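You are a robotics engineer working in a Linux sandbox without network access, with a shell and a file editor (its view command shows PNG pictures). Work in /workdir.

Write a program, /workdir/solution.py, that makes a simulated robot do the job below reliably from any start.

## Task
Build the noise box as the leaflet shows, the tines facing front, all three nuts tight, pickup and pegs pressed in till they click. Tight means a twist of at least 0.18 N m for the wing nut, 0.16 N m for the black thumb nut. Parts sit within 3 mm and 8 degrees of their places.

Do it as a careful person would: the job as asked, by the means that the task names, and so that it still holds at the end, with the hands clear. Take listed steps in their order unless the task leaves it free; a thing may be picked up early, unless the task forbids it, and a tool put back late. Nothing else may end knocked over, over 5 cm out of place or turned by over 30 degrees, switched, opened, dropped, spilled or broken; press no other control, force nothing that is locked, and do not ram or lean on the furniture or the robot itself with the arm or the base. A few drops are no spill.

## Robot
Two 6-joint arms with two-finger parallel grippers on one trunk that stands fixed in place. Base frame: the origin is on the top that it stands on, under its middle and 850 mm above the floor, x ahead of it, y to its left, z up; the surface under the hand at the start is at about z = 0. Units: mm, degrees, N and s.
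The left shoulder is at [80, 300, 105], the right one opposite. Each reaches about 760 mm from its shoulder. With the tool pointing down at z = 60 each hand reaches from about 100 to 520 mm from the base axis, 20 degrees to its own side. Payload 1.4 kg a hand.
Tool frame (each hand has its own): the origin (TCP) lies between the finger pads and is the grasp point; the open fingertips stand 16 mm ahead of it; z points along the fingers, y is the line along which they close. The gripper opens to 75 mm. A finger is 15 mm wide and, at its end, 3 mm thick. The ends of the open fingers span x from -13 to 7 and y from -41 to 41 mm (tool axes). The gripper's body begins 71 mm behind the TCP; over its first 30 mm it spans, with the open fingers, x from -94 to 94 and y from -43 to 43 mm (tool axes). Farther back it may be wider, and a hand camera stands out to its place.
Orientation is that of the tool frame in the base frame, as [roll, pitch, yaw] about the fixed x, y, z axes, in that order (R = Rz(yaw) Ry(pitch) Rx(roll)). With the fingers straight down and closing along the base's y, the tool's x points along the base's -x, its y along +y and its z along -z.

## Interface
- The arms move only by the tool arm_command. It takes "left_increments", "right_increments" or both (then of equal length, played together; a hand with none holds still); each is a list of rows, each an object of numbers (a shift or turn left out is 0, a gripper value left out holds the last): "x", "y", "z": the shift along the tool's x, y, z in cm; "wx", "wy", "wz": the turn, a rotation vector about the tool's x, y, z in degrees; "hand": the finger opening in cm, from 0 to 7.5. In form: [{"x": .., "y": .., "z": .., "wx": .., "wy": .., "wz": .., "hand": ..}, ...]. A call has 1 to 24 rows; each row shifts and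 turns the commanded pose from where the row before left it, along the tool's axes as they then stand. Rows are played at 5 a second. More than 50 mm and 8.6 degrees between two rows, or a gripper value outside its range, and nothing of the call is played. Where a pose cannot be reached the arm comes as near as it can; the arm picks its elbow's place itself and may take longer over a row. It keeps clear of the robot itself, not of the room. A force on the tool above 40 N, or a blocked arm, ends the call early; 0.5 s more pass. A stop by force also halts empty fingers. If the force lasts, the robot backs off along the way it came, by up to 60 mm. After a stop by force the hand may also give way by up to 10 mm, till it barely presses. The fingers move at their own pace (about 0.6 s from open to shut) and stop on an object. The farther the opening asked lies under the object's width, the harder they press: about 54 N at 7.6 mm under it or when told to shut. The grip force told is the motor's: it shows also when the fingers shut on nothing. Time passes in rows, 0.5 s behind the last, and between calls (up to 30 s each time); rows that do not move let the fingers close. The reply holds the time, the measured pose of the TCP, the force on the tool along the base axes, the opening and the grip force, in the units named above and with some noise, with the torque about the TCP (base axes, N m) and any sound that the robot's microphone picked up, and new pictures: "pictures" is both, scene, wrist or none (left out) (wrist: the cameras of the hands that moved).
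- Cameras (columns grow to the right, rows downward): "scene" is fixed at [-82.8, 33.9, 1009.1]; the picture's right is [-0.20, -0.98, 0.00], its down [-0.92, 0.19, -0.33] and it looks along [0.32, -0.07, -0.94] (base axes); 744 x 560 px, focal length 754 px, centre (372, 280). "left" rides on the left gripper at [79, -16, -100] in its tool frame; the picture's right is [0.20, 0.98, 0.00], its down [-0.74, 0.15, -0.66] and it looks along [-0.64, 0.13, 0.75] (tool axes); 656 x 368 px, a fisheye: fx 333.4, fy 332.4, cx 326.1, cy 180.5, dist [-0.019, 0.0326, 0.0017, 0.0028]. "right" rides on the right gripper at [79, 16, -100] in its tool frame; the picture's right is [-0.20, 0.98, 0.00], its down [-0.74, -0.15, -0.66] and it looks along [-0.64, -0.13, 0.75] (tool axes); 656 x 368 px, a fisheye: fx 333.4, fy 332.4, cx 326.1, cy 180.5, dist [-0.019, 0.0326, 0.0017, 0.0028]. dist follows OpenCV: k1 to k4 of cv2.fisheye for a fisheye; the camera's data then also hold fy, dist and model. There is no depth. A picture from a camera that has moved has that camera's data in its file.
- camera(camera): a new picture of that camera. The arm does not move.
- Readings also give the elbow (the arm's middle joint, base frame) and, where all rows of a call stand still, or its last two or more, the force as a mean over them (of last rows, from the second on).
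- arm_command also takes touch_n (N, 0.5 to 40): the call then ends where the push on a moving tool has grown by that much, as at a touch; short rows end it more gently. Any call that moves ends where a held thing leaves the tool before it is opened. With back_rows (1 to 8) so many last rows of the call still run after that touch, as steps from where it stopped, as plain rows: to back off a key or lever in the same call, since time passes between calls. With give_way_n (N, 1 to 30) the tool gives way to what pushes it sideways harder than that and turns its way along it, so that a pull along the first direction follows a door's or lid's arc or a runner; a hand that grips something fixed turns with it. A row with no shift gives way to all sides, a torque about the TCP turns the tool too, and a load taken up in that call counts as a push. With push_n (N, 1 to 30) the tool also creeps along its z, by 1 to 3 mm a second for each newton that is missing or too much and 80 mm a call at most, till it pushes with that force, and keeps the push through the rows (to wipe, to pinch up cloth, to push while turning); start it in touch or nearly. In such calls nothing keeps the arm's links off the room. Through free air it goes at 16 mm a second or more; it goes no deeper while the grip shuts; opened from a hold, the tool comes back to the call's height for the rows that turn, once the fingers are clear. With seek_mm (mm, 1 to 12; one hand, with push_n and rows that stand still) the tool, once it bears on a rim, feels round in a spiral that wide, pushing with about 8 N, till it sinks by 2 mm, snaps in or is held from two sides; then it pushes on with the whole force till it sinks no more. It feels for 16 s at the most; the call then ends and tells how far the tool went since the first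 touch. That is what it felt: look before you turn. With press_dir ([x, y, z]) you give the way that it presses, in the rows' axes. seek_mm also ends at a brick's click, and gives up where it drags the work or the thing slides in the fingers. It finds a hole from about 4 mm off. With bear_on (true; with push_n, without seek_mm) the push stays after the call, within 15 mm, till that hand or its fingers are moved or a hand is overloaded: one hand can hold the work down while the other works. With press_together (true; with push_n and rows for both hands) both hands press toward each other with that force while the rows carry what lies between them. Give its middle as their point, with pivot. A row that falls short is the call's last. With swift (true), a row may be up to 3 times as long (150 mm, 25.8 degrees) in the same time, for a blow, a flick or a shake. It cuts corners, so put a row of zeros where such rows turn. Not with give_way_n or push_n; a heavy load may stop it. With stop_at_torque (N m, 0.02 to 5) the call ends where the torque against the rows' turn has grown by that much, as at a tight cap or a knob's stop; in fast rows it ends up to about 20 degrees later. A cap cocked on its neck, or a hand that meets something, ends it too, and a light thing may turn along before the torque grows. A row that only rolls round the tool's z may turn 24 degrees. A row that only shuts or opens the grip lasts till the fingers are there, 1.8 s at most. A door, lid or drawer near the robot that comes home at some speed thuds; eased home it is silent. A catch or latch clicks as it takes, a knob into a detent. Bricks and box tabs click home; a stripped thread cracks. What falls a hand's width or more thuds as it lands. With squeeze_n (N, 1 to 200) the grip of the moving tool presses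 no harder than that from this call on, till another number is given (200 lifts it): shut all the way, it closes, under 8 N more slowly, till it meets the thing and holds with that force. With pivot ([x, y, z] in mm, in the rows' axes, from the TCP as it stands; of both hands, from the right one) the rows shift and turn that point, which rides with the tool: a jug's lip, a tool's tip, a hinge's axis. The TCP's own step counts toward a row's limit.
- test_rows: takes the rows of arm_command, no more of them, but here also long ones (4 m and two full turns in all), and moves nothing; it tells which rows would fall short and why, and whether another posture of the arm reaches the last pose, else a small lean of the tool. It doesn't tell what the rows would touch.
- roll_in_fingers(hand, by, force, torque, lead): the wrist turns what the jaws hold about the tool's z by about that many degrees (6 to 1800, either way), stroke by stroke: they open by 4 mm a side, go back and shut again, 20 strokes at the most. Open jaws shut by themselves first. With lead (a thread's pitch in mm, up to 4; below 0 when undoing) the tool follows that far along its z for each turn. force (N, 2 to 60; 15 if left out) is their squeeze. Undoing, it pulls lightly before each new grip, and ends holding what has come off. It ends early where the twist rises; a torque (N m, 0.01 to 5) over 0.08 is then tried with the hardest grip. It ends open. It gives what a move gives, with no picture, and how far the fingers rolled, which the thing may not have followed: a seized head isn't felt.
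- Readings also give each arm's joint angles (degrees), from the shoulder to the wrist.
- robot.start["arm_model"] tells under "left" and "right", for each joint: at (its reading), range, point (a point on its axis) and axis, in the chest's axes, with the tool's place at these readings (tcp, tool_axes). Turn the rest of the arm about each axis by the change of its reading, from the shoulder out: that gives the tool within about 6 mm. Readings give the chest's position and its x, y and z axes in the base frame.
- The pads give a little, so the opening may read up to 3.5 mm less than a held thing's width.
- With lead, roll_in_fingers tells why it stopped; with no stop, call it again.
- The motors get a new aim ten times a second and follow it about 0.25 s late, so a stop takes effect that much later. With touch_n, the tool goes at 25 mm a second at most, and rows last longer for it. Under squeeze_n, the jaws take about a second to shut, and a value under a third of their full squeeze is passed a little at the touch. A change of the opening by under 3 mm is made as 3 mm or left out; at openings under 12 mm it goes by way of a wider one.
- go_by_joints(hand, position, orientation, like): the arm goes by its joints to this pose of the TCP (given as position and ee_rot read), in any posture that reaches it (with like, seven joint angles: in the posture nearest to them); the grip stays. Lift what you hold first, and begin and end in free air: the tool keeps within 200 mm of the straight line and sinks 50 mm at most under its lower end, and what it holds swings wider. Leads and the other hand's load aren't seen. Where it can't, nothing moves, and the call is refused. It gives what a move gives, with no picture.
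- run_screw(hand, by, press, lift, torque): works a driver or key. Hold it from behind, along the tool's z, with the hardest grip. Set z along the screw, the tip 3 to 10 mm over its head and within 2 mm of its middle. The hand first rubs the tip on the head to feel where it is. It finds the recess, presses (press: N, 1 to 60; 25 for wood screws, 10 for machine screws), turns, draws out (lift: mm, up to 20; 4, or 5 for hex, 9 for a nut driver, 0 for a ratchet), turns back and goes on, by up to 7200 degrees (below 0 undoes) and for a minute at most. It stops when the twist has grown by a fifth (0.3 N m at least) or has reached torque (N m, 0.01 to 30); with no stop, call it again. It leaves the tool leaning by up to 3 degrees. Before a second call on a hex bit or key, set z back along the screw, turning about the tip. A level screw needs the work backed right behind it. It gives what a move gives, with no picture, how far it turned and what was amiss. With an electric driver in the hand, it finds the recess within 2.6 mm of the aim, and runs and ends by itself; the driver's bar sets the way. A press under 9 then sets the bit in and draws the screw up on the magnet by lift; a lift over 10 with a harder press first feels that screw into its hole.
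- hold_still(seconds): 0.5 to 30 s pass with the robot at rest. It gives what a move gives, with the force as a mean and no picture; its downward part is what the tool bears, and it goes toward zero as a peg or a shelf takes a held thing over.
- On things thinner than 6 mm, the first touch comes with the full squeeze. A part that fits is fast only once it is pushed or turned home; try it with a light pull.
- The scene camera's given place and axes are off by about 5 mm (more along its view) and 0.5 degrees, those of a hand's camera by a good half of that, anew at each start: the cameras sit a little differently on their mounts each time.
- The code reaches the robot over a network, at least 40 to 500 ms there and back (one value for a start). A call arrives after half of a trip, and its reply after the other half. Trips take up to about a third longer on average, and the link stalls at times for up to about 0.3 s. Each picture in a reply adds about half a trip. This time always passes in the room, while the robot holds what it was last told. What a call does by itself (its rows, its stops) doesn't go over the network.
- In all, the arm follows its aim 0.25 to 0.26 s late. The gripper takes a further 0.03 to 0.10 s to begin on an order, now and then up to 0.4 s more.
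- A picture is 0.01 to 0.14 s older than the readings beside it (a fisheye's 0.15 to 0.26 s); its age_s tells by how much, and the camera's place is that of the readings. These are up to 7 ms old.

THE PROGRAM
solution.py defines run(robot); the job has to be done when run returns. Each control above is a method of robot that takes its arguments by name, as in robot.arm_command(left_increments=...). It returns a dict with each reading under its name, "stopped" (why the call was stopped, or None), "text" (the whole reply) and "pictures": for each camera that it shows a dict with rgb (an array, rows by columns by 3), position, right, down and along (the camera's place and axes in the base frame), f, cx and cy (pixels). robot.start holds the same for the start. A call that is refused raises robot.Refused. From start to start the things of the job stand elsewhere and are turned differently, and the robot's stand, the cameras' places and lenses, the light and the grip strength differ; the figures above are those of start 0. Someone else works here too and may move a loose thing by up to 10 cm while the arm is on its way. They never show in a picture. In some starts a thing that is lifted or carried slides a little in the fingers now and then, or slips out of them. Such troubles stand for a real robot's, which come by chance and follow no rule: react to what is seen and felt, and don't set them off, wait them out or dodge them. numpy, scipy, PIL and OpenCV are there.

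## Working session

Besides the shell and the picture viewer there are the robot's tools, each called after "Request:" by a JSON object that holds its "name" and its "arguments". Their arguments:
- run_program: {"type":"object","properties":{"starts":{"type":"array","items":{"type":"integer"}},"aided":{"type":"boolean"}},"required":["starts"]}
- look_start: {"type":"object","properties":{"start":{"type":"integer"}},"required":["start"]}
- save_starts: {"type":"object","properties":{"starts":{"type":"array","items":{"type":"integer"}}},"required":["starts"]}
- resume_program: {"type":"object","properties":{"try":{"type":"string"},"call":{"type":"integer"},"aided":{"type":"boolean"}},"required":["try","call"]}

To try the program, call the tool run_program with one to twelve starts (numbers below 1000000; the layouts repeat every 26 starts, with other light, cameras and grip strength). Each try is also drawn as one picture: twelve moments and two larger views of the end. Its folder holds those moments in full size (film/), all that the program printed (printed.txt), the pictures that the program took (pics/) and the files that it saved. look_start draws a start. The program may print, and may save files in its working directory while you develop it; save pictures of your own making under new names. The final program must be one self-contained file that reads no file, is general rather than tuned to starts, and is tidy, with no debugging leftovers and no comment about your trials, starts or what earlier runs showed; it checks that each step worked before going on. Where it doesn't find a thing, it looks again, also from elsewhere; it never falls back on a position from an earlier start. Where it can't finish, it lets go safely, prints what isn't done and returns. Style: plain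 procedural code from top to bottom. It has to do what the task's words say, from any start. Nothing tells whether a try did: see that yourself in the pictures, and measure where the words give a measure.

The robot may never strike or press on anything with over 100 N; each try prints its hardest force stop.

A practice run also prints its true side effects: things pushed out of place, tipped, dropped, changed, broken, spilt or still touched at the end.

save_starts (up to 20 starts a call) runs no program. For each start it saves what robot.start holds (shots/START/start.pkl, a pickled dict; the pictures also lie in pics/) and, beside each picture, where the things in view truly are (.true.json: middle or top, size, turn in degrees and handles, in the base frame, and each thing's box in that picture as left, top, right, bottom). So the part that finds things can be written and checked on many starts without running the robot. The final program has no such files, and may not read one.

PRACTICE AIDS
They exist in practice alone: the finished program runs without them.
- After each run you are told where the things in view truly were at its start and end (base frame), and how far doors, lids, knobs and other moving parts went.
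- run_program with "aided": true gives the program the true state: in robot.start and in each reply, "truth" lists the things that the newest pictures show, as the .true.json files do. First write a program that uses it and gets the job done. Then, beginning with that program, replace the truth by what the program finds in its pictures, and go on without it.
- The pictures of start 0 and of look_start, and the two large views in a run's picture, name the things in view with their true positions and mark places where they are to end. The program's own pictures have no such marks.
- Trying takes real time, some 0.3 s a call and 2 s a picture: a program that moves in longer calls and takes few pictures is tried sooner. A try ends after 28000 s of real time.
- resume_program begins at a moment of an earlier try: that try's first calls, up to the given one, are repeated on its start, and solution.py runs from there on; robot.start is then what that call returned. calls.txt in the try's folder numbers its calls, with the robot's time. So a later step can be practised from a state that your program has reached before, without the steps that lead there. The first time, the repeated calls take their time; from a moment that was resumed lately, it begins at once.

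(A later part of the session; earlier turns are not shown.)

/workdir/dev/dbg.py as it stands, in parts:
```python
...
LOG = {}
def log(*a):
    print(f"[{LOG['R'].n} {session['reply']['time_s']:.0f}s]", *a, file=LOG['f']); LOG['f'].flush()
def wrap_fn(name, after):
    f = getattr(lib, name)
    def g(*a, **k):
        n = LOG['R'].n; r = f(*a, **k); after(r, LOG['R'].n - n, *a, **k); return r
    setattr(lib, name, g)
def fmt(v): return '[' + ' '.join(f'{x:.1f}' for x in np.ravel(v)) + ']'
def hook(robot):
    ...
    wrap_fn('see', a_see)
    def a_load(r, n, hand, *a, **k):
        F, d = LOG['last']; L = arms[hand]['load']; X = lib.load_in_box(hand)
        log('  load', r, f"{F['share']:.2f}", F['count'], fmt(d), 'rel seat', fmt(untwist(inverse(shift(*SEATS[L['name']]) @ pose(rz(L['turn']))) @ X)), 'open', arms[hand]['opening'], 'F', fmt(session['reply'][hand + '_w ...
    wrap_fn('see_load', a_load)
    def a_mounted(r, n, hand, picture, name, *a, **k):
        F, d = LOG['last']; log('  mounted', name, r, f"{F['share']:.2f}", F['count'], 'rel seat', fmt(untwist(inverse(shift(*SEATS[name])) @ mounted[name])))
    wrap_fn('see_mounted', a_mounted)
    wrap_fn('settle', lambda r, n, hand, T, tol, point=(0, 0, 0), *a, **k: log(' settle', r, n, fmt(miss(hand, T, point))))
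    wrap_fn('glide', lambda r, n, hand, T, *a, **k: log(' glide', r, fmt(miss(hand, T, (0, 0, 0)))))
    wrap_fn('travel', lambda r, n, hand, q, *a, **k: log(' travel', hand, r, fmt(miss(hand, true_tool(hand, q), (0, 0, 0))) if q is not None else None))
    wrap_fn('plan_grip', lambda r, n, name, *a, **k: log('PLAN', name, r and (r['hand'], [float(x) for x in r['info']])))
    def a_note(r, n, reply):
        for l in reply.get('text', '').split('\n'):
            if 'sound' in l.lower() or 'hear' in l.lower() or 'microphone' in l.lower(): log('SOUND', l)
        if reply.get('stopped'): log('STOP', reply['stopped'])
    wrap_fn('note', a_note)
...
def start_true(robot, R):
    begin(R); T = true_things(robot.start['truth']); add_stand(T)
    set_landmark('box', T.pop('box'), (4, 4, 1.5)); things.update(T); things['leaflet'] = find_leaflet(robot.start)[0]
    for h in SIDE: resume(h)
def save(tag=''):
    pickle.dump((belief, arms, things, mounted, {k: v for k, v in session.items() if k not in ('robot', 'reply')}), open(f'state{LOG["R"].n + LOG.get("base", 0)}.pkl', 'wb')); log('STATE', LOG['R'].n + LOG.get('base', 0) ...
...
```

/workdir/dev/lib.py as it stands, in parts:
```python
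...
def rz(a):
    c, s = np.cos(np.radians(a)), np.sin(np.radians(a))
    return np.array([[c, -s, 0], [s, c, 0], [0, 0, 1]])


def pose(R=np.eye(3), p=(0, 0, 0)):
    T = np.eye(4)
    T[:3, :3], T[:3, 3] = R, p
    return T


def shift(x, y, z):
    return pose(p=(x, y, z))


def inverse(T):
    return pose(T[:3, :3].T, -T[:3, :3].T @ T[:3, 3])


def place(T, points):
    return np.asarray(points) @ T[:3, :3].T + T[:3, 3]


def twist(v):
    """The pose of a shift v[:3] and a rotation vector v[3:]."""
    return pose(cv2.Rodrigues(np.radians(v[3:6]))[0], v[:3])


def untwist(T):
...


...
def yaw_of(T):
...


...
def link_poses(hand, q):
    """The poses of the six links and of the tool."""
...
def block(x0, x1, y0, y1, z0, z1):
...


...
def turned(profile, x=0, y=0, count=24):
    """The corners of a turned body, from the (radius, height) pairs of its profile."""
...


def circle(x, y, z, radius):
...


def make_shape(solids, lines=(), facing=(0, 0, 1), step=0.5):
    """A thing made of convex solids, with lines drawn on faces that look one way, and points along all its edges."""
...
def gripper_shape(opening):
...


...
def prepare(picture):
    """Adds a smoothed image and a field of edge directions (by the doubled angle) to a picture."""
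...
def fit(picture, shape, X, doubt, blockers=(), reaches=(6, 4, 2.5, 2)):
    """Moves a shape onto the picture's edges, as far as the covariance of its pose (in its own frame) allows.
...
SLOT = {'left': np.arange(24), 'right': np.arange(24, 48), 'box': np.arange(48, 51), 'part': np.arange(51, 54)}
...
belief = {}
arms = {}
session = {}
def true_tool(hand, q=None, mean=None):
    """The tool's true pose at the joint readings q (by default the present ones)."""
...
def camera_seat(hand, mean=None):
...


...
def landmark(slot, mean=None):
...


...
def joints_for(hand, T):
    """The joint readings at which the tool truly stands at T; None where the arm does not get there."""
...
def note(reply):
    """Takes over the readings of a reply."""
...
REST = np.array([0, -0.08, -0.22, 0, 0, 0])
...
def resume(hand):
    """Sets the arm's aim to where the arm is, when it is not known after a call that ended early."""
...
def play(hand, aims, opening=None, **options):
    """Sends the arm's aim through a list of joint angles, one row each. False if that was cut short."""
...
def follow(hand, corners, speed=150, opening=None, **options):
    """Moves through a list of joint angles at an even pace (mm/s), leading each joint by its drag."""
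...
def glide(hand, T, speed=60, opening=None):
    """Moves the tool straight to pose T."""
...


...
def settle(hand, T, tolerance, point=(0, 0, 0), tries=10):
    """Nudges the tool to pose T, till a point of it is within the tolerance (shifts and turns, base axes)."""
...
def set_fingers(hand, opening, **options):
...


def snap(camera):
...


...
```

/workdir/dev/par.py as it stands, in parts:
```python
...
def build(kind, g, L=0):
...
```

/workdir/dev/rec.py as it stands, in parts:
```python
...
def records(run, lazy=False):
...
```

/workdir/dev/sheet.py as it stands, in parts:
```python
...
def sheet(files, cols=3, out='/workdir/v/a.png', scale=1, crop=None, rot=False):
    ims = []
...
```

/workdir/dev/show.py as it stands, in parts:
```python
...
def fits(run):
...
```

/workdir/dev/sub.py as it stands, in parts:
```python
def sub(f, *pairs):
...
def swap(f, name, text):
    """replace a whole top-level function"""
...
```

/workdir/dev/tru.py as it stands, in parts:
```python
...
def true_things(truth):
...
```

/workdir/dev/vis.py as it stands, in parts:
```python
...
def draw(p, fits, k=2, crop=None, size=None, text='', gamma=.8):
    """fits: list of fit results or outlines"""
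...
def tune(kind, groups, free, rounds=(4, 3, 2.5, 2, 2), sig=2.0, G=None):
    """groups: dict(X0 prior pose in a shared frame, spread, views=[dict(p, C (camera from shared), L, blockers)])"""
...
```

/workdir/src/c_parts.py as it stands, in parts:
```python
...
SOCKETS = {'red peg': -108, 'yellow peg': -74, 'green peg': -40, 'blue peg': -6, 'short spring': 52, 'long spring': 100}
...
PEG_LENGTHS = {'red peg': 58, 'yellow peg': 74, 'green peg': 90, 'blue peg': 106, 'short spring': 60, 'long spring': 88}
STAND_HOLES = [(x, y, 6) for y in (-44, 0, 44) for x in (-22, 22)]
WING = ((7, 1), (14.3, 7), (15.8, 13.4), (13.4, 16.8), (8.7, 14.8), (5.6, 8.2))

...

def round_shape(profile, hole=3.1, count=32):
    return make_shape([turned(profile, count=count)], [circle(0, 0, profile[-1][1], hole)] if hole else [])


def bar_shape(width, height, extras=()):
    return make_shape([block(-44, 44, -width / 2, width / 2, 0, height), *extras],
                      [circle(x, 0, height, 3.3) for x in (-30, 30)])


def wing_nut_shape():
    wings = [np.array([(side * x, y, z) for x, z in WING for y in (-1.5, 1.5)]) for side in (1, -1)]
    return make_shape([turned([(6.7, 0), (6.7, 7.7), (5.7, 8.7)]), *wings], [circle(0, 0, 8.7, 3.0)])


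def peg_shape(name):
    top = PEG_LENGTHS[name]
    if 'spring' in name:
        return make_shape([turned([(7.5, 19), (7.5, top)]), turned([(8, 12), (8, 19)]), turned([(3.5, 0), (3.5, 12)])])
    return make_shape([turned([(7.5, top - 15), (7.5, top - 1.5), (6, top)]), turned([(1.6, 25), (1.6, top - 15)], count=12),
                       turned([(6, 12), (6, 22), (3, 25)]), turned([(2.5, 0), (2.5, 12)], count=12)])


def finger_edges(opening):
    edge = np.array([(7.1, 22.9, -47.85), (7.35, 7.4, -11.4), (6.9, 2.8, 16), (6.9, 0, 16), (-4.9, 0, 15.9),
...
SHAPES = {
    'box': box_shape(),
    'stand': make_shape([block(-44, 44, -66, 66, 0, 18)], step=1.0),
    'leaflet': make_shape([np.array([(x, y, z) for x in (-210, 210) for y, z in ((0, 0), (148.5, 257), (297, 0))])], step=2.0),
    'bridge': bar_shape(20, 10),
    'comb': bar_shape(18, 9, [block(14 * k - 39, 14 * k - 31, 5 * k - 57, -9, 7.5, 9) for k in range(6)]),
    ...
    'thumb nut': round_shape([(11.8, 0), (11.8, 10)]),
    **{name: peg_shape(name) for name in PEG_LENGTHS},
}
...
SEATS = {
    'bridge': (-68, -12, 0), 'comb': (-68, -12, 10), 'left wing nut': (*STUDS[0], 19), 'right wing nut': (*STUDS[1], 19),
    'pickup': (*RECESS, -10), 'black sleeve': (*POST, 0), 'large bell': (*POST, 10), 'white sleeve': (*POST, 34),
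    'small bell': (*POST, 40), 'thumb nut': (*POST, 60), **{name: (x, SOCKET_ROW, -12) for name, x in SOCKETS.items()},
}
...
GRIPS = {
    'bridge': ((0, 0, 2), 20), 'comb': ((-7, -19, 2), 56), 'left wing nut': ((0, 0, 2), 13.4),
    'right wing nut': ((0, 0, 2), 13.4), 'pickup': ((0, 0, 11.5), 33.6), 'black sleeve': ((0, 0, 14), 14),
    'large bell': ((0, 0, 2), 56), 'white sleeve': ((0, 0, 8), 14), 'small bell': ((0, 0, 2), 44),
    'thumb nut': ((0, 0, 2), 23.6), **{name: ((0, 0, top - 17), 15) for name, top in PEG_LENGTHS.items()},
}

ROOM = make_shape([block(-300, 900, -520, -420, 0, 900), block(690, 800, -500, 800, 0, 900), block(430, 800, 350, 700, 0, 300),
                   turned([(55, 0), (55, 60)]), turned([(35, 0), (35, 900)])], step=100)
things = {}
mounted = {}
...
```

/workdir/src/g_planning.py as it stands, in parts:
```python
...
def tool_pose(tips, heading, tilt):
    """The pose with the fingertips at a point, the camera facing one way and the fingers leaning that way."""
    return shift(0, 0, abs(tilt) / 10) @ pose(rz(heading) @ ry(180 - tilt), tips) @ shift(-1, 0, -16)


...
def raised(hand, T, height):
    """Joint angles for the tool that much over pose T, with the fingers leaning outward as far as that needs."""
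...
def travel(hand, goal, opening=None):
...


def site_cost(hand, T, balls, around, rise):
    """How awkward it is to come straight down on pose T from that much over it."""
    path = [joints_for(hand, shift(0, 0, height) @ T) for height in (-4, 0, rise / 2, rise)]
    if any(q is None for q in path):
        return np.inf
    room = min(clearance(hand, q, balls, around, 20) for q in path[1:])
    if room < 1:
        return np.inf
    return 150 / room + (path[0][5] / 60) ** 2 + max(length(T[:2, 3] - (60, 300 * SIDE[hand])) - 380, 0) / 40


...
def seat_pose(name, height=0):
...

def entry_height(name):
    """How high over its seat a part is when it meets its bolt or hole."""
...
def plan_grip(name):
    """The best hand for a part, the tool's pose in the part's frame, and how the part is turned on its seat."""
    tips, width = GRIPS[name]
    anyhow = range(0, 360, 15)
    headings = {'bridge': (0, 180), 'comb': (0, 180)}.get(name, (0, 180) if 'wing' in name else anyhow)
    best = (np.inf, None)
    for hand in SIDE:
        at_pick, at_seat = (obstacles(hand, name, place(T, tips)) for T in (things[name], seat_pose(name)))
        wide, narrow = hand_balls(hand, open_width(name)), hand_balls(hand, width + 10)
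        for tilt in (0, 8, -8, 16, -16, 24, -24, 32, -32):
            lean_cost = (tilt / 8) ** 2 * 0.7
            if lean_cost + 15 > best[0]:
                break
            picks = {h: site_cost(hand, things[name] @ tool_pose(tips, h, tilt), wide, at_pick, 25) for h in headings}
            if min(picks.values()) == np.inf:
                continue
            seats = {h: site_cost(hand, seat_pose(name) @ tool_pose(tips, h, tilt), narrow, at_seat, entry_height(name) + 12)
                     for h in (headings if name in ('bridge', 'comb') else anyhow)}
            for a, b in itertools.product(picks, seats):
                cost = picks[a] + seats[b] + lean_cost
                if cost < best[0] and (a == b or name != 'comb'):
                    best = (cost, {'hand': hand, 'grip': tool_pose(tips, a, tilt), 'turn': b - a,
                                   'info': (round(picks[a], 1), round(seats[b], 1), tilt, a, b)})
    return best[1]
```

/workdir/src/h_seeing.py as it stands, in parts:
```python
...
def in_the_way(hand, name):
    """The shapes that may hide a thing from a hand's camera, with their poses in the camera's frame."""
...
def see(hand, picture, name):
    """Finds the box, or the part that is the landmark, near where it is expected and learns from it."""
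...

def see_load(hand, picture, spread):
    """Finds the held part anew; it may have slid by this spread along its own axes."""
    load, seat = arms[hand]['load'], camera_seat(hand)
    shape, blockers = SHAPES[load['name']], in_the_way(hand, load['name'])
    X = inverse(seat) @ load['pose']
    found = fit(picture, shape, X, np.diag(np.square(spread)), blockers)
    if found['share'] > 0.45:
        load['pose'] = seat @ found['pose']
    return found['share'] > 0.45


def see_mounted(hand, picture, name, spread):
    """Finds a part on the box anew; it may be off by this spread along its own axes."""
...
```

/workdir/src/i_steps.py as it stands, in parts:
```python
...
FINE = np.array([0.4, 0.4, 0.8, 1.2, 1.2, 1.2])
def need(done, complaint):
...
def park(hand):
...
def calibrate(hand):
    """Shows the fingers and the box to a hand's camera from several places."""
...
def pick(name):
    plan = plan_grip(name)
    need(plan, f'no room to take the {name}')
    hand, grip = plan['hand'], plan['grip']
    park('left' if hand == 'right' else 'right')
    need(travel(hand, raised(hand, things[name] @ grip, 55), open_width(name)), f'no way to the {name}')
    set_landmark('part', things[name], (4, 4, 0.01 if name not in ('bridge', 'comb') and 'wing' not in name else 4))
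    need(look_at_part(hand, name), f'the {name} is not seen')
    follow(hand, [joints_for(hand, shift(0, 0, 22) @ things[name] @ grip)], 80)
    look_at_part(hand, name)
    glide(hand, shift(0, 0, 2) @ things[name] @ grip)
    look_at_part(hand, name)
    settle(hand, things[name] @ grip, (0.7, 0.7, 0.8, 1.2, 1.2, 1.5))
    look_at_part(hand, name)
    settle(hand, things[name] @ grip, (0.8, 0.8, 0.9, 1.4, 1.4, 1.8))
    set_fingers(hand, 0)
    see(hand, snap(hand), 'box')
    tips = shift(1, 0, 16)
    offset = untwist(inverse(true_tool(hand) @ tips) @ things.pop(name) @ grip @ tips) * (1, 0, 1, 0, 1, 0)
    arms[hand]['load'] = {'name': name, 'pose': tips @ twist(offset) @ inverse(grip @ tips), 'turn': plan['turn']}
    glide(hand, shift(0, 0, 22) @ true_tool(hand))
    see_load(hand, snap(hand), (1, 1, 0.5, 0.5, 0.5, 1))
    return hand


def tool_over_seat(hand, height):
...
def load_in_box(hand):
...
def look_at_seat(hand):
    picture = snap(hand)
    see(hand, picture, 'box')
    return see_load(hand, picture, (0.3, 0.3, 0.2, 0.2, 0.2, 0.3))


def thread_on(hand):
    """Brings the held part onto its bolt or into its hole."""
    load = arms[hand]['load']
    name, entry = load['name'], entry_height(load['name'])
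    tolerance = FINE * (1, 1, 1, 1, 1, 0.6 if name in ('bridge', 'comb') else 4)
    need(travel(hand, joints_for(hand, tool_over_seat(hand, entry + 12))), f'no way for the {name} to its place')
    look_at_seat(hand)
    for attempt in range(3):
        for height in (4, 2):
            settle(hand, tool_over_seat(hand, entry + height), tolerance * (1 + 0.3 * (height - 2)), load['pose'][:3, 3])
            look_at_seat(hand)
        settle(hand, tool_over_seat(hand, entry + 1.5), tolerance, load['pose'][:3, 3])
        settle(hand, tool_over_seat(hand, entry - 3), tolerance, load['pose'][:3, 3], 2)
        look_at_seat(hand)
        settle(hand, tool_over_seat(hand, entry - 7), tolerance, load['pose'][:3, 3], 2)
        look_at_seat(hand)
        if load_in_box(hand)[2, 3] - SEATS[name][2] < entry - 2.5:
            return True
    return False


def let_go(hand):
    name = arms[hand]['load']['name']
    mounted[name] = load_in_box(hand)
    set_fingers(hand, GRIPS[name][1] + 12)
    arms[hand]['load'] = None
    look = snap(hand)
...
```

View /workdir/v/a.png

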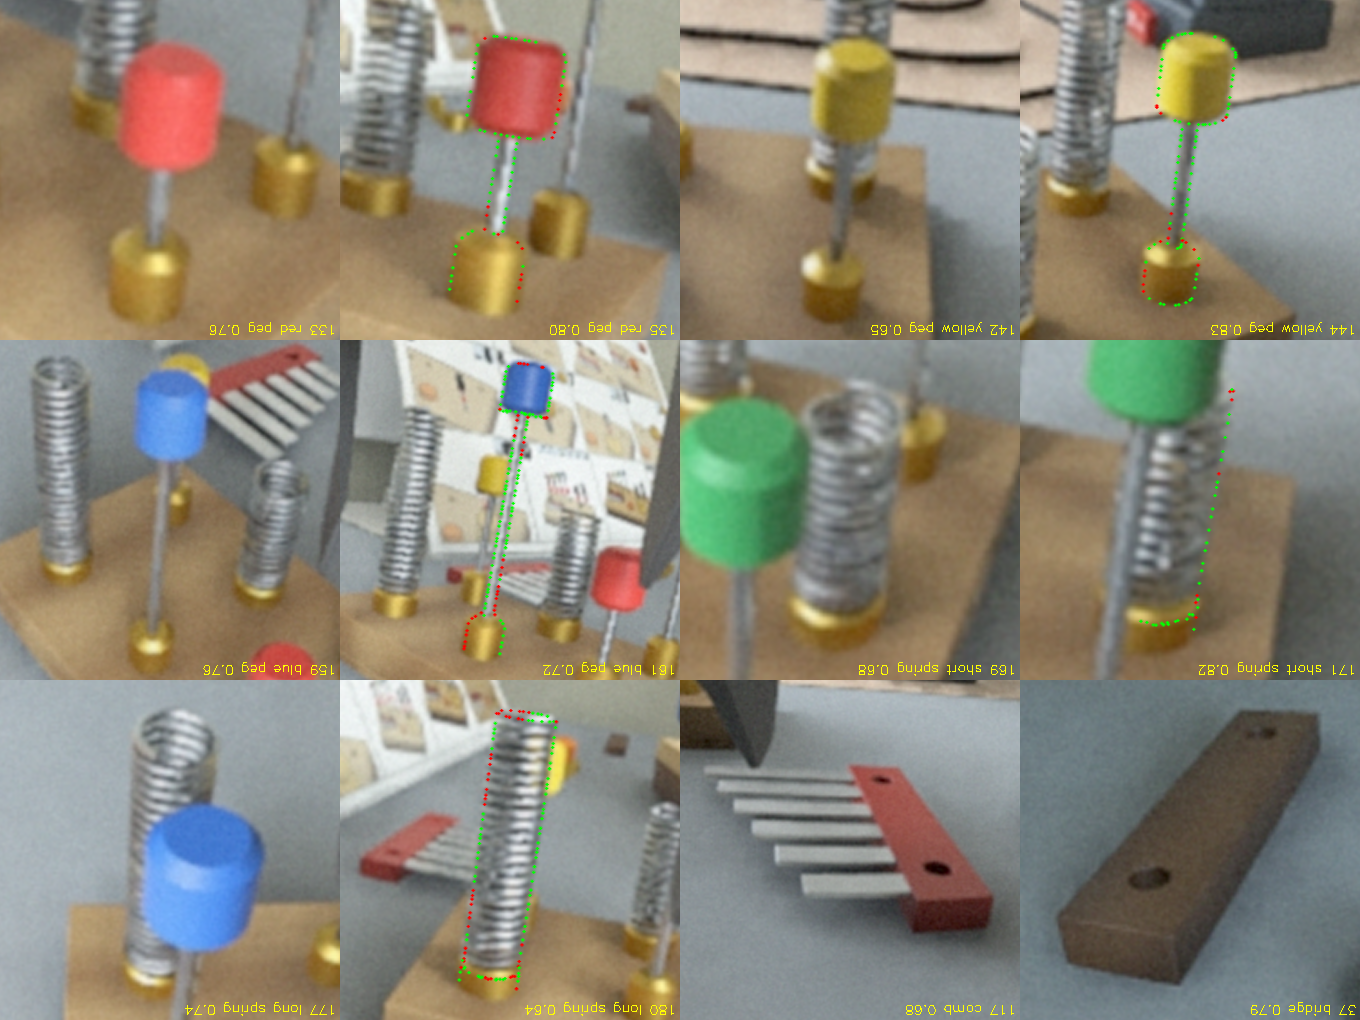

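```bash
cd /workdir/dev; cat > tn.py <<'EOF'
import vis, par
from vis import *
from show import fits, tile
from rec import records
import sys
def mk(S, C=()): return lib.make_shape(S, [circle(*c) for c in C])
P2 = dict(
 bridge=dict(L=44., W=10., h=10., hole=3.3),
 comb=dict(L=44., W=9., h=9., hole=3.3, tw=4., l0=48., dl=5., pitch=14., z0=7., z1=8.5),
 wing=dict(r0=6.7, r1=6.7, h=8.7, hole=3., t=1.5, xa=7., za=1., xb=14.3, zb=7., xc=15.8, zc=13.4, xd=13.4, zd=16.8, xe=8.7, ze=14.8, xf=5.6, zf=8.2),
 pickup=dict(r0=16.8, r1=16.8, z1=18.5, r2=15., h=21.),
 tube=dict(r=7., h=0., hole=3.1), thumb=dict(r=11.8, h=10., hole=3.1),
 large=dict(r=28., z1=8., r2=26., z2=13., r3=21., z3=18.5, r4=14., z4=22.5, r5=7., h=24., hole=3.2),
 small=dict(r=22., z1=8., r2=19., z2=12., r3=15., z3=16., r4=11., z4=18.5, r5=7., h=20., hole=3.2),
 peg=dict(rc=7.5, hc=15., ch=1.5, cb=1., rod=1.5, r=6., z0=12., z1=22., z2=24.5, r2=3., L=0.),
 spring=dict(rs=7.5, r=8.3, z0=12., z1=18., L=0.), stand=dict(L=44., W=66., h=18.))
def build2(kind, g, L=0):
    G = g; g = type('G', (), g)
    if kind == 'wing':
        w = [(g.xa, g.za), (g.xb, g.zb), (g.xc, g.zc), (g.xd, g.zd), (g.xe, g.ze), (g.xf, g.zf)]
        return mk([turned([(g.r0, 0), (g.r1, g.h)])] + [np.array([(s * x, t, z) for x, z in w for t in (-g.t, g.t)]) for s in (1, -1)], [(0, 0, g.h, g.hole)])
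    if kind == 'tube': return mk([turned([(g.r, 0), (g.r, g.h + L)])], [(0, 0, g.h + L, g.hole)])
    if kind == 'peg':
        L = L + g.L
        return mk([turned([(g.rc - g.cb, L - g.hc), (g.rc, L - g.hc + g.cb), (g.rc, L - g.ch), (g.rc - g.ch, L)]), turned([(g.rod, g.z2), (g.rod, L - g.hc)], count=12), turned([(g.r, g.z0), (g.r, g.z1), (g.r2, g.z2)])])
    return par.build(kind, G, L)
vis.build = build2; vis.PAR = P2
KIND = {'bridge': ('bridge', 0), 'comb': ('comb', 0), 'left wing nut': ('wing', 0), 'right wing nut': ('wing', 0), 'pickup': ('pickup', 0), 'black sleeve': ('tube', 30), 'white sleeve': ('tube', 22), 'thumb nut': ('thumb', 0), 'large bell': ('large', 0), 'small bell': ('small', 0), **{n: ('spring' if 'spring' in n else 'peg', l) for n, l in PEG_LENGTHS.items()}}
ims = []
for kind in sys.argv[1:]:
    groups = []
    for run in ('017_start7', '017_start13'):
        cams = records(run)[0][2]['pictures']
        for d in fits(run):
            if d['name'] in KIND and KIND[d['name']][0] == kind and d['share'] > .5:
                p = prepare(dict(cams[d['cam']], rgb=cv2.imread(d['file'])[:, :, ::-1].copy())); V = inverse(d['C']); X = d['C'] @ d['pose']
                X0 = pose(rz(yaw_of(X)), (*X[:2, 3], d['layout'][d['name']][2, 3])); X0 = X0 @ shift(0, 0, 0)
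                ray = X[:3, 3] - d['C'][:3, 3]; X0[:2, 3] += ray[:2] / ray[2] * (X0[2, 3] - X[2, 3])
                bl = [(gripper_shape(75), inverse(d['seat']))] + [(SHAPES[n], V @ T) for n, T in d['layout'].items() if n not in (d['name'], 'leaflet', 'stand')]
                groups.append(dict(X0=X0, spread=(1.5, 1.5, .6, .2, .2, 1.5), views=[dict(p=p, C=V, blockers=bl, L=KIND[d['name']][1])]))
    free = [k for k in P2[kind] if k not in dict(large=['z2', 'z3', 'z4'], small=['z2', 'z3', 'z4']).get(kind, [])]
    G = tune(kind, groups, free, (5, 4, 3, 3, 2, 2, 2), 1); print('    ', len(groups), 'mean dz', np.mean([g['v'][2] for g in groups]).round(2))
    ims += [draw(g['views'][0]['p'], [g['views'][0]['F']], crop=8, size=300, text=kind) for g in groups[-3:-1]]
sheet(ims, 5, out=f'/workdir/v/{sys.argv[1]}.png')
EOF
(python3 tn.py bridge comb wing pickup tube > t1.txt 2>&1 & python3 tn.py thumb large small peg spring > t2.txt 2>&1; wait); cat t1.txt t2.txt
```

```text
bridge share 0.89 rms 0.33 L=43.84(0.04), W=9.73(0.02), h=9.23(0.04), hole=3.37(0.02)
     8 mean dz -0.08
comb share 0.93 rms 0.28 L=43.69(0.05), W=8.84(0.01), h=8.62(0.07), hole=3.31(0.03), tw=4.16(0.01), l0=48.26(0.07), dl=4.95(0.02), pitch=13.94(0.02), z0=7.80(0.07), z1=7.85(0.06)
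     6 mean dz -0.31
wing share 0.8 rms 0.38 r0=6.89(0.05), r1=6.57(0.02), h=8.71(0.06), hole=3.12(0.02), t=1.55(0.02), xa=7.27(0.12), za=0.11(0.14), xb=15.67(0.06), zb=8.28(0.10), xc=15.93(0.06), zc=14.01(0.11), xd=13.13(0.05), zd=16.60(0.07), xe=9.33(0.08), ze=15.47(0.10), xf=5.73(0.28), zf=8.54(0.54)
     16 mean dz 0.02
pickup share 0.96 rms 0.35 r0=16.77(0.05), r1=16.97(0.04), z1=18.72(0.09), r2=15.01(0.16), h=20.69(0.12)
     8 mean dz 0.06
tube share 0.81 rms 0.35 r=7.27(0.02), h=-0.08(0.05), hole=3.10(0.02)
     16 mean dz 0.03
thumb share 0.86 rms 0.33 r=11.62(0.03), h=9.80(0.05), hole=3.14(0.03)
     8 mean dz 0.01
large share 0.96 rms 0.35 r=28.07(0.06), z1=8.23(0.24), r2=26.90(0.06), r3=23.67(0.08), r4=17.07(0.18), r5=7.00(1.00), h=24.13(0.06), hole=3.28(0.03)
     7 mean dz 0.19
small share 0.94 rms 0.29 r=21.98(0.07), z1=8.93(0.15), r2=19.74(0.12), r3=15.58(0.13), r4=12.37(0.15), r5=6.77(0.93), h=20.03(0.08), hole=3.27(0.04)
     4 mean dz 0.09
peg share 0.83 rms 0.38 rc=7.46(0.02), hc=15.98(0.07), ch=2.28(0.07), cb=1.66(0.08), rod=1.50(0.01), r=6.48(0.02), z0=11.81(0.22), z1=22.74(0.21), z2=25.04(0.21), r2=3.29(0.65), L=0.49(0.16)
     29 mean dz 0.02
spring share 0.7 rms 0.45 rs=7.81(0.02), r=8.01(0.04), z0=12.40(0.31), z1=18.88(0.29), L=-0.19(0.21)
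     15 mean dz 0.03
```

```bash
cd /workdir; cat > /tmp/e.py <<'EOF'
import sys; sys.path.insert(0, 'dev')
from sub import *
f = 'src/c_parts.py'
sub(f, "WING = ((7, 1), (14.3, 7), (15.8, 13.4), (13.4, 16.8), (8.7, 14.8), (5.6, 8.2))", "WING = ((7, 0.5), (15.6, 8.3), (15.9, 14), (13.1, 16.6), (9.3, 15.5), (5.7, 8.5))")
swap(f, 'round_shape', '''
def round_shape(profile, hole, marks=(), count=32):
    rings = [(hole, profile[-1][1]), *marks]
    return make_shape([turned(profile, count=count)], [circle(0, 0, z, radius) for radius, z in rings])
''')
swap(f, 'bar_shape', '''
def bar_shape(width, height, extras=()):
    return make_shape([block(-43.8, 43.8, -width / 2, width / 2, 0, height), *extras],
                      [circle(x, 0, height, 3.35) for x in (-30, 30)])
''')
sub(f, "turned([(6.7, 0), (6.7, 7.7), (5.7, 8.7)]), *wings], [circle(0, 0, 8.7, 3.0)]", "turned([(6.9, 0), (6.6, 8.7)]), *wings], [circle(0, 0, 8.7, 3.1)]")
swap(f, 'peg_shape', '''
def peg_shape(name):
    top = PEG_LENGTHS[name]
    if 'spring' in name:
        return make_shape([turned([(7.8, 19), (7.8, top)]), turned([(8.2, 12), (8.2, 19)]), turned([(3.5, 0), (3.5, 12)])])
    return make_shape([turned([(5.9, top - 15.7), (7.5, top - 14), (7.5, top - 2), (5.3, top + 0.2)]),
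                       turned([(1.5, 25), (1.5, top - 15.7)], count=12), turned([(6.5, 12), (6.5, 22.7), (3.3, 25)]),
                       turned([(2.5, 0), (2.5, 12)], count=12)])
''')
s = open(f).read(); a, b = s.index("    'bridge': bar_shape"), s.index("    **{name: peg_shape")
s = s[:a] + """    'bridge': bar_shape(19.6, 9.5),
    'comb': bar_shape(17.7, 8.8, [block(14 * k - 39.1, 14 * k - 30.9, 5 * k - 57.1, -8.8, 7.7, 8) for k in range(6)]),
    'left wing nut': wing_nut_shape(),
    'right wing nut': wing_nut_shape(),
    'pickup': round_shape([(16.8, 0), (17, 18.7), (15, 20.8)], 15),
    'black sleeve': round_shape([(7.25, 0), (7.25, 30)], 3.1),
    'large bell': round_shape([(28, 0), (28, 8.2), (26.9, 13), (23.7, 18.5), (17.1, 22.5), (7, 24.1)], 3.3, count=48),
    'white sleeve': round_shape([(7.25, 0), (7.25, 22)], 3.1),
    'small bell': round_shape([(22, 0), (22, 8.9), (19.7, 12), (15.6, 16), (12.4, 18.5), (6.8, 20)], 3.3, [(22, 8.9)], 48),
    'thumb nut': round_shape([(11.7, 0), (11.7, 9.9)], 3.1),
""" + s[b:]
s = s.replace("ROOM = make", "# How far up inside a bell its hole begins.\nCROWNS = {'large bell': 20, 'small bell': 16}\n\nROOM = make")
open(f, 'w').write(s)
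f = 'src/g_planning.py'
sub(f, "def site_cost(hand, T, balls, around, rise):", "def site_cost(hand, T, balls, around, rise, roll=0):", "(path[0][5] / 60) ** 2", "((path[0][5] - roll * SIDE[hand]) / 60) ** 2",
    "at_seat, entry_height(name) + 12)\n", "at_seat, entry_height(name) + 12,\n                                  90 if 'nut' in name else 0)\n")
f = 'src/h_seeing.py'
swap(f, 'see_load', '''
def see_load(hand, picture, spread):
    """Finds the held part anew; it may have slid by this spread, along the tool's axes at the fingertips."""
    load, seat = arms[hand]['load'], camera_seat(hand)
    shape, blockers = SHAPES[load['name']], in_the_way(hand, load['name'])
    tips = inverse(load['pose']) @ TIPS
    A = np.array([untwist(tips @ twist(0.01 * axis) @ inverse(tips)) / 0.01 for axis in np.eye(6)]).T * spread
    found = fit(picture, shape, inverse(seat) @ load['pose'], A @ A.T, blockers)
    if found['share'] > 0.45:
        load['pose'] = seat @ found['pose']
    return found['share'] > 0.45
''')
sub('src/c_parts.py', "WING = (", "TIPS = shift(1, 0, 16)\nWING = (")
sub('src/g_planning.py', "@ shift(-1, 0, -16)", "@ inverse(TIPS)")
f = 'src/i_steps.py'
sub(f, """    tips = shift(1, 0, 16)
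    offset = untwist(inverse(true_tool(hand) @ tips) @ things.pop(name) @ grip @ tips) * (1, 0, 1, 0, 1, 0)
    arms[hand]['load'] = {'name': name, 'pose': tips @ twist(offset) @ inverse(grip @ tips), 'turn': plan['turn']}
""", """    offset = untwist(inverse(true_tool(hand) @ TIPS) @ things.pop(name) @ grip @ TIPS) * (1, 0, 1, 0, 1, 0)
    arms[hand]['load'] = {'name': name, 'pose': TIPS @ twist(offset) @ inverse(grip @ TIPS), 'turn': plan['turn']}
""", "see_load(hand, snap(hand), (1, 1, 0.5, 0.5, 0.5, 1))", "see_load(hand, snap(hand), (0.7, 0.3, 0.3, 0.5, 1, 0.5))",
 "(0.3, 0.3, 0.2, 0.2, 0.2, 0.3))", "(0.2, 0.1, 0.1, 0.2, 0.4, 0.2))")
swap(f, 'thread_on', '''
def thread_on(hand):
    """Brings the held part onto its bolt or into its hole."""
    load = arms[hand]['load']
    name = load['name']
    crown = CROWNS.get(name, 0)
    entry = entry_height(name) - crown
    tolerance = FINE * (1, 1, 1, 1, 1, 0.6 if name in ('bridge', 'comb') else 4)

    def come_to(height, slack=1.0, tries=10):
        settle(hand, tool_over_seat(hand, entry + height), tolerance * slack, place(load['pose'], (0, 0, crown)), tries)
        look_at_seat(hand)
    need(travel(hand, joints_for(hand, tool_over_seat(hand, entry + crown + 12))), f'no way for the {name} to its place')
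    look_at_seat(hand)
    if crown:
        glide(hand, tool_over_seat(hand, entry + 9), 30)
    for attempt in range(3):
        come_to(4, 1.6)
        come_to(2)
        come_to(1.5)
        come_to(-3, tries=2)
        come_to(-6, tries=2)
        if load_in_box(hand)[2, 3] - SEATS[name][2] < entry - (1.8 if 'nut' in name else 2.8):
            return True
    return False
''')
swap(f, 'let_go', '''
def let_go(hand, opening):
    name = arms[hand]['load']['name']
    X = load_in_box(hand)
    mounted[name], arms[hand]['load'] = pose(rz(yaw_of(X)), (*SEATS[name][:2], X[2, 3])), None
    set_fingers(hand, opening)


def look_at_mounted(hand, name, spread):
    picture = snap(hand)
    box_may_slide(0.5)
    see(hand, picture, 'box')
    return see_mounted(hand, picture, name, spread)


def box_may_slide(spread):
    k = SLOT['box']
    belief['cov'][k, k] += (spread ** 2, spread ** 2, (spread / 2) ** 2)


def back_off(hand):
    follow(hand, [raised(hand, true_tool(hand), 15), raised(hand, true_tool(hand), 45)], 80)


def press(hand, force):
    """Pushes straight down with the tool; tells whether a click was heard."""
    down = -link_poses(hand, arms[hand]['q'])[-1][2, :3]
    reply = note(session['robot'].arm_command(**{hand + '_increments': [{'z': 0.0}] * 12}, push_n=force,
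                                              press_dir=down.tolist()))
    return 'click' in reply['text']


def swing(hand, T, name, angles, rise=0):
    """Joint angles for the tool at pose T, turned about a nut's bolt by each angle, as far as the arm gets."""
    axis, path = seat_pose(name), []
    for angle in angles:
        q = joints_for(hand, axis @ pose(rz(angle), (0, 0, rise)) @ inverse(axis) @ T)
        if q is None or abs(q[5]) > 110 or (path and abs(q[5] - path[-1][5]) > 30):
            break
        path.append(q)
    return path


def twist_of(hand):
    return session['reply'][hand + '_wrist_torque'][2]


def turn_nut(hand, name):
    """Turns the gripped nut as far as the wrist goes, or till it is tight. Gives the angle and whether it is tight."""
    start = true_tool(hand)
    path = swing(hand, start, name, range(-6, -200, -6), -6)
    tight = False
    if not (follow(hand, path, 200, stop_at_torque=0.12) and twist_of(hand) < 0.2):
        for q in swing(hand, true_tool(hand), name, range(-6, -200, -6), -8):
            play(hand, [q + REST] * 3)
            tight = twist_of(hand) > (0.42 if 'wing' in name else 0.34)
            if tight:
                break
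    return (yaw_of(start) - yaw_of(true_tool(hand)) + 30) % 360 - 30, tight


def nut_grip(name, heading):
    return landmark('box') @ mounted[name] @ tool_pose(GRIPS[name][0], heading, 0)


def screw_down(hand):
    """Screws down the nut that the hand holds on its bolt."""
    name = arms[hand]['load']['name']
    wide = 48 if 'wing' in name else 40
    angle, tight = turn_nut(hand, name)
    let_go(hand, wide)
    for stroke in range(50):
        mounted[name][:2, 3] = SEATS[name][:2]
        mounted[name][:3, :3] = rz(yaw_of(mounted[name]))
        if tight:
            return hand
        choices = [(len(swing(side, nut_grip(name, heading), name, range(0, -200, -10))) + 3 * (side == hand), side, heading)
                   for side in SIDE for heading in ((0, 180) if 'wing' in name else range(0, 360, 20))]
        _, side, heading = max(choices)
        back = swing(side, nut_grip(name, heading), name, range(0, -200, -10), 3)
        near = np.argmin([np.abs(q - arms[side]['q']).max() for q in back])
        if np.abs(back[near] - arms[side]['q']).max() < 25:
            follow(side, back[near::-1], 200)
        else:
            back_off(hand)
            if side != hand:
                park(hand)
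            travel(side, raised(side, nut_grip(name, heading), 30), wide)
            look_at_mounted(side, name, (0.05, 0.05, 1, 0.2, 0.2, 4 if 'wing' in name else 0.01))
            glide(side, shift(0, 0, 3) @ nut_grip(name, heading))
        hand = side
        look_at_mounted(hand, name, (0.05, 0.05, 0.7, 0.2, 0.2, 3 if 'wing' in name else 0.01))
        settle(hand, nut_grip(name, heading), (1, 1, 1, 1.5, 1.5, 4), TIPS[:3, 3])
        set_fingers(hand, 0)
        angle, tight = turn_nut(hand, name)
        set_fingers(hand, wide)
        mounted[name] = mounted[name] @ pose(rz(-angle), (0, 0, -angle / 360))
    return None


def mount(name):
    hand = pick(name)
    need(thread_on(hand), f'the {name} does not go on')
    if 'nut' in name:
        hand = screw_down(hand)
    else:
        glide(hand, tool_over_seat(hand, -3), 30)
        box_may_slide(1)
        look_at_seat(hand)
        if name == 'pickup' or name in SOCKETS:
            for force in (10, 18, 26, 32):
                if press(hand, force):
                    break
            resume(hand)
            look_at_seat(hand)
        let_go(hand, min(GRIPS[name][1] + 12, 75))
    look_at_mounted(hand, name, (0.1, 0.1, 1.5, 0.5, 0.5, 0.5))
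    back_off(hand)
    look_at_mounted(hand, name, (0.1, 0.1, 1.5, 0.5, 0.5, 0.5))
''')
EOF
python3 /tmp/e.py; python3 dev/build.py; python3 - <<'EOF'
import sys; sys.path.insert(0, '/workdir/dev')
from sub import *
sub('/workdir/dev/dbg.py', "    wrap_fn('settle',", """    wrap_fn('press', lambda r, n, hand, f: log(' press', f, r, 'F', fmt(session['reply'][hand + '_wrist_force']), 'z', fmt(lib.load_in_box(hand)[:3, 3] - SEATS[arms[hand]['load']['name']]) if arms[hand]['load'] else '', session['reply']['text'].split('chest axes')[-1][55:].replace('\\n', ' | ')))
    wrap_fn('turn_nut', lambda r, n, hand, name: log(' turned', hand, f'{r[0]:.0f}', r[1], n, 'Tz', session['reply'][hand + '_wrist_torque'][2], 'box', fmt(belief['mean'][SLOT['box']])))
    wrap_fn('settle',""")
EOF
cat > dev/exp6.py <<'EOF'
from dbg import *
def run(robot):
    R = hook(robot); start_true(robot, R)
    for h in SIDE: lib.calibrate(h); lib.park(h)
    for name in SEATS:
        save('before ' + name)
        for k in range(2):
            try: lib.mount(name); break
            except RuntimeError as e:
                log('FAILED', e); print('FAILED', e)
                if 'not seen' not in str(e): return
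                T = true_things(robot.camera(camera='scene')['truth']); R.n += 1; LOG['kscene'] = LOG.get('kscene', 0) + 1
                if name in T: things[name] = T[name]
    for h in SIDE: lib.park(h)
EOF
printf "import sys; sys.path.insert(0, '/workdir/dev')\nfrom exp6 import run\n" > solution.py
```

```text
(no output)
```

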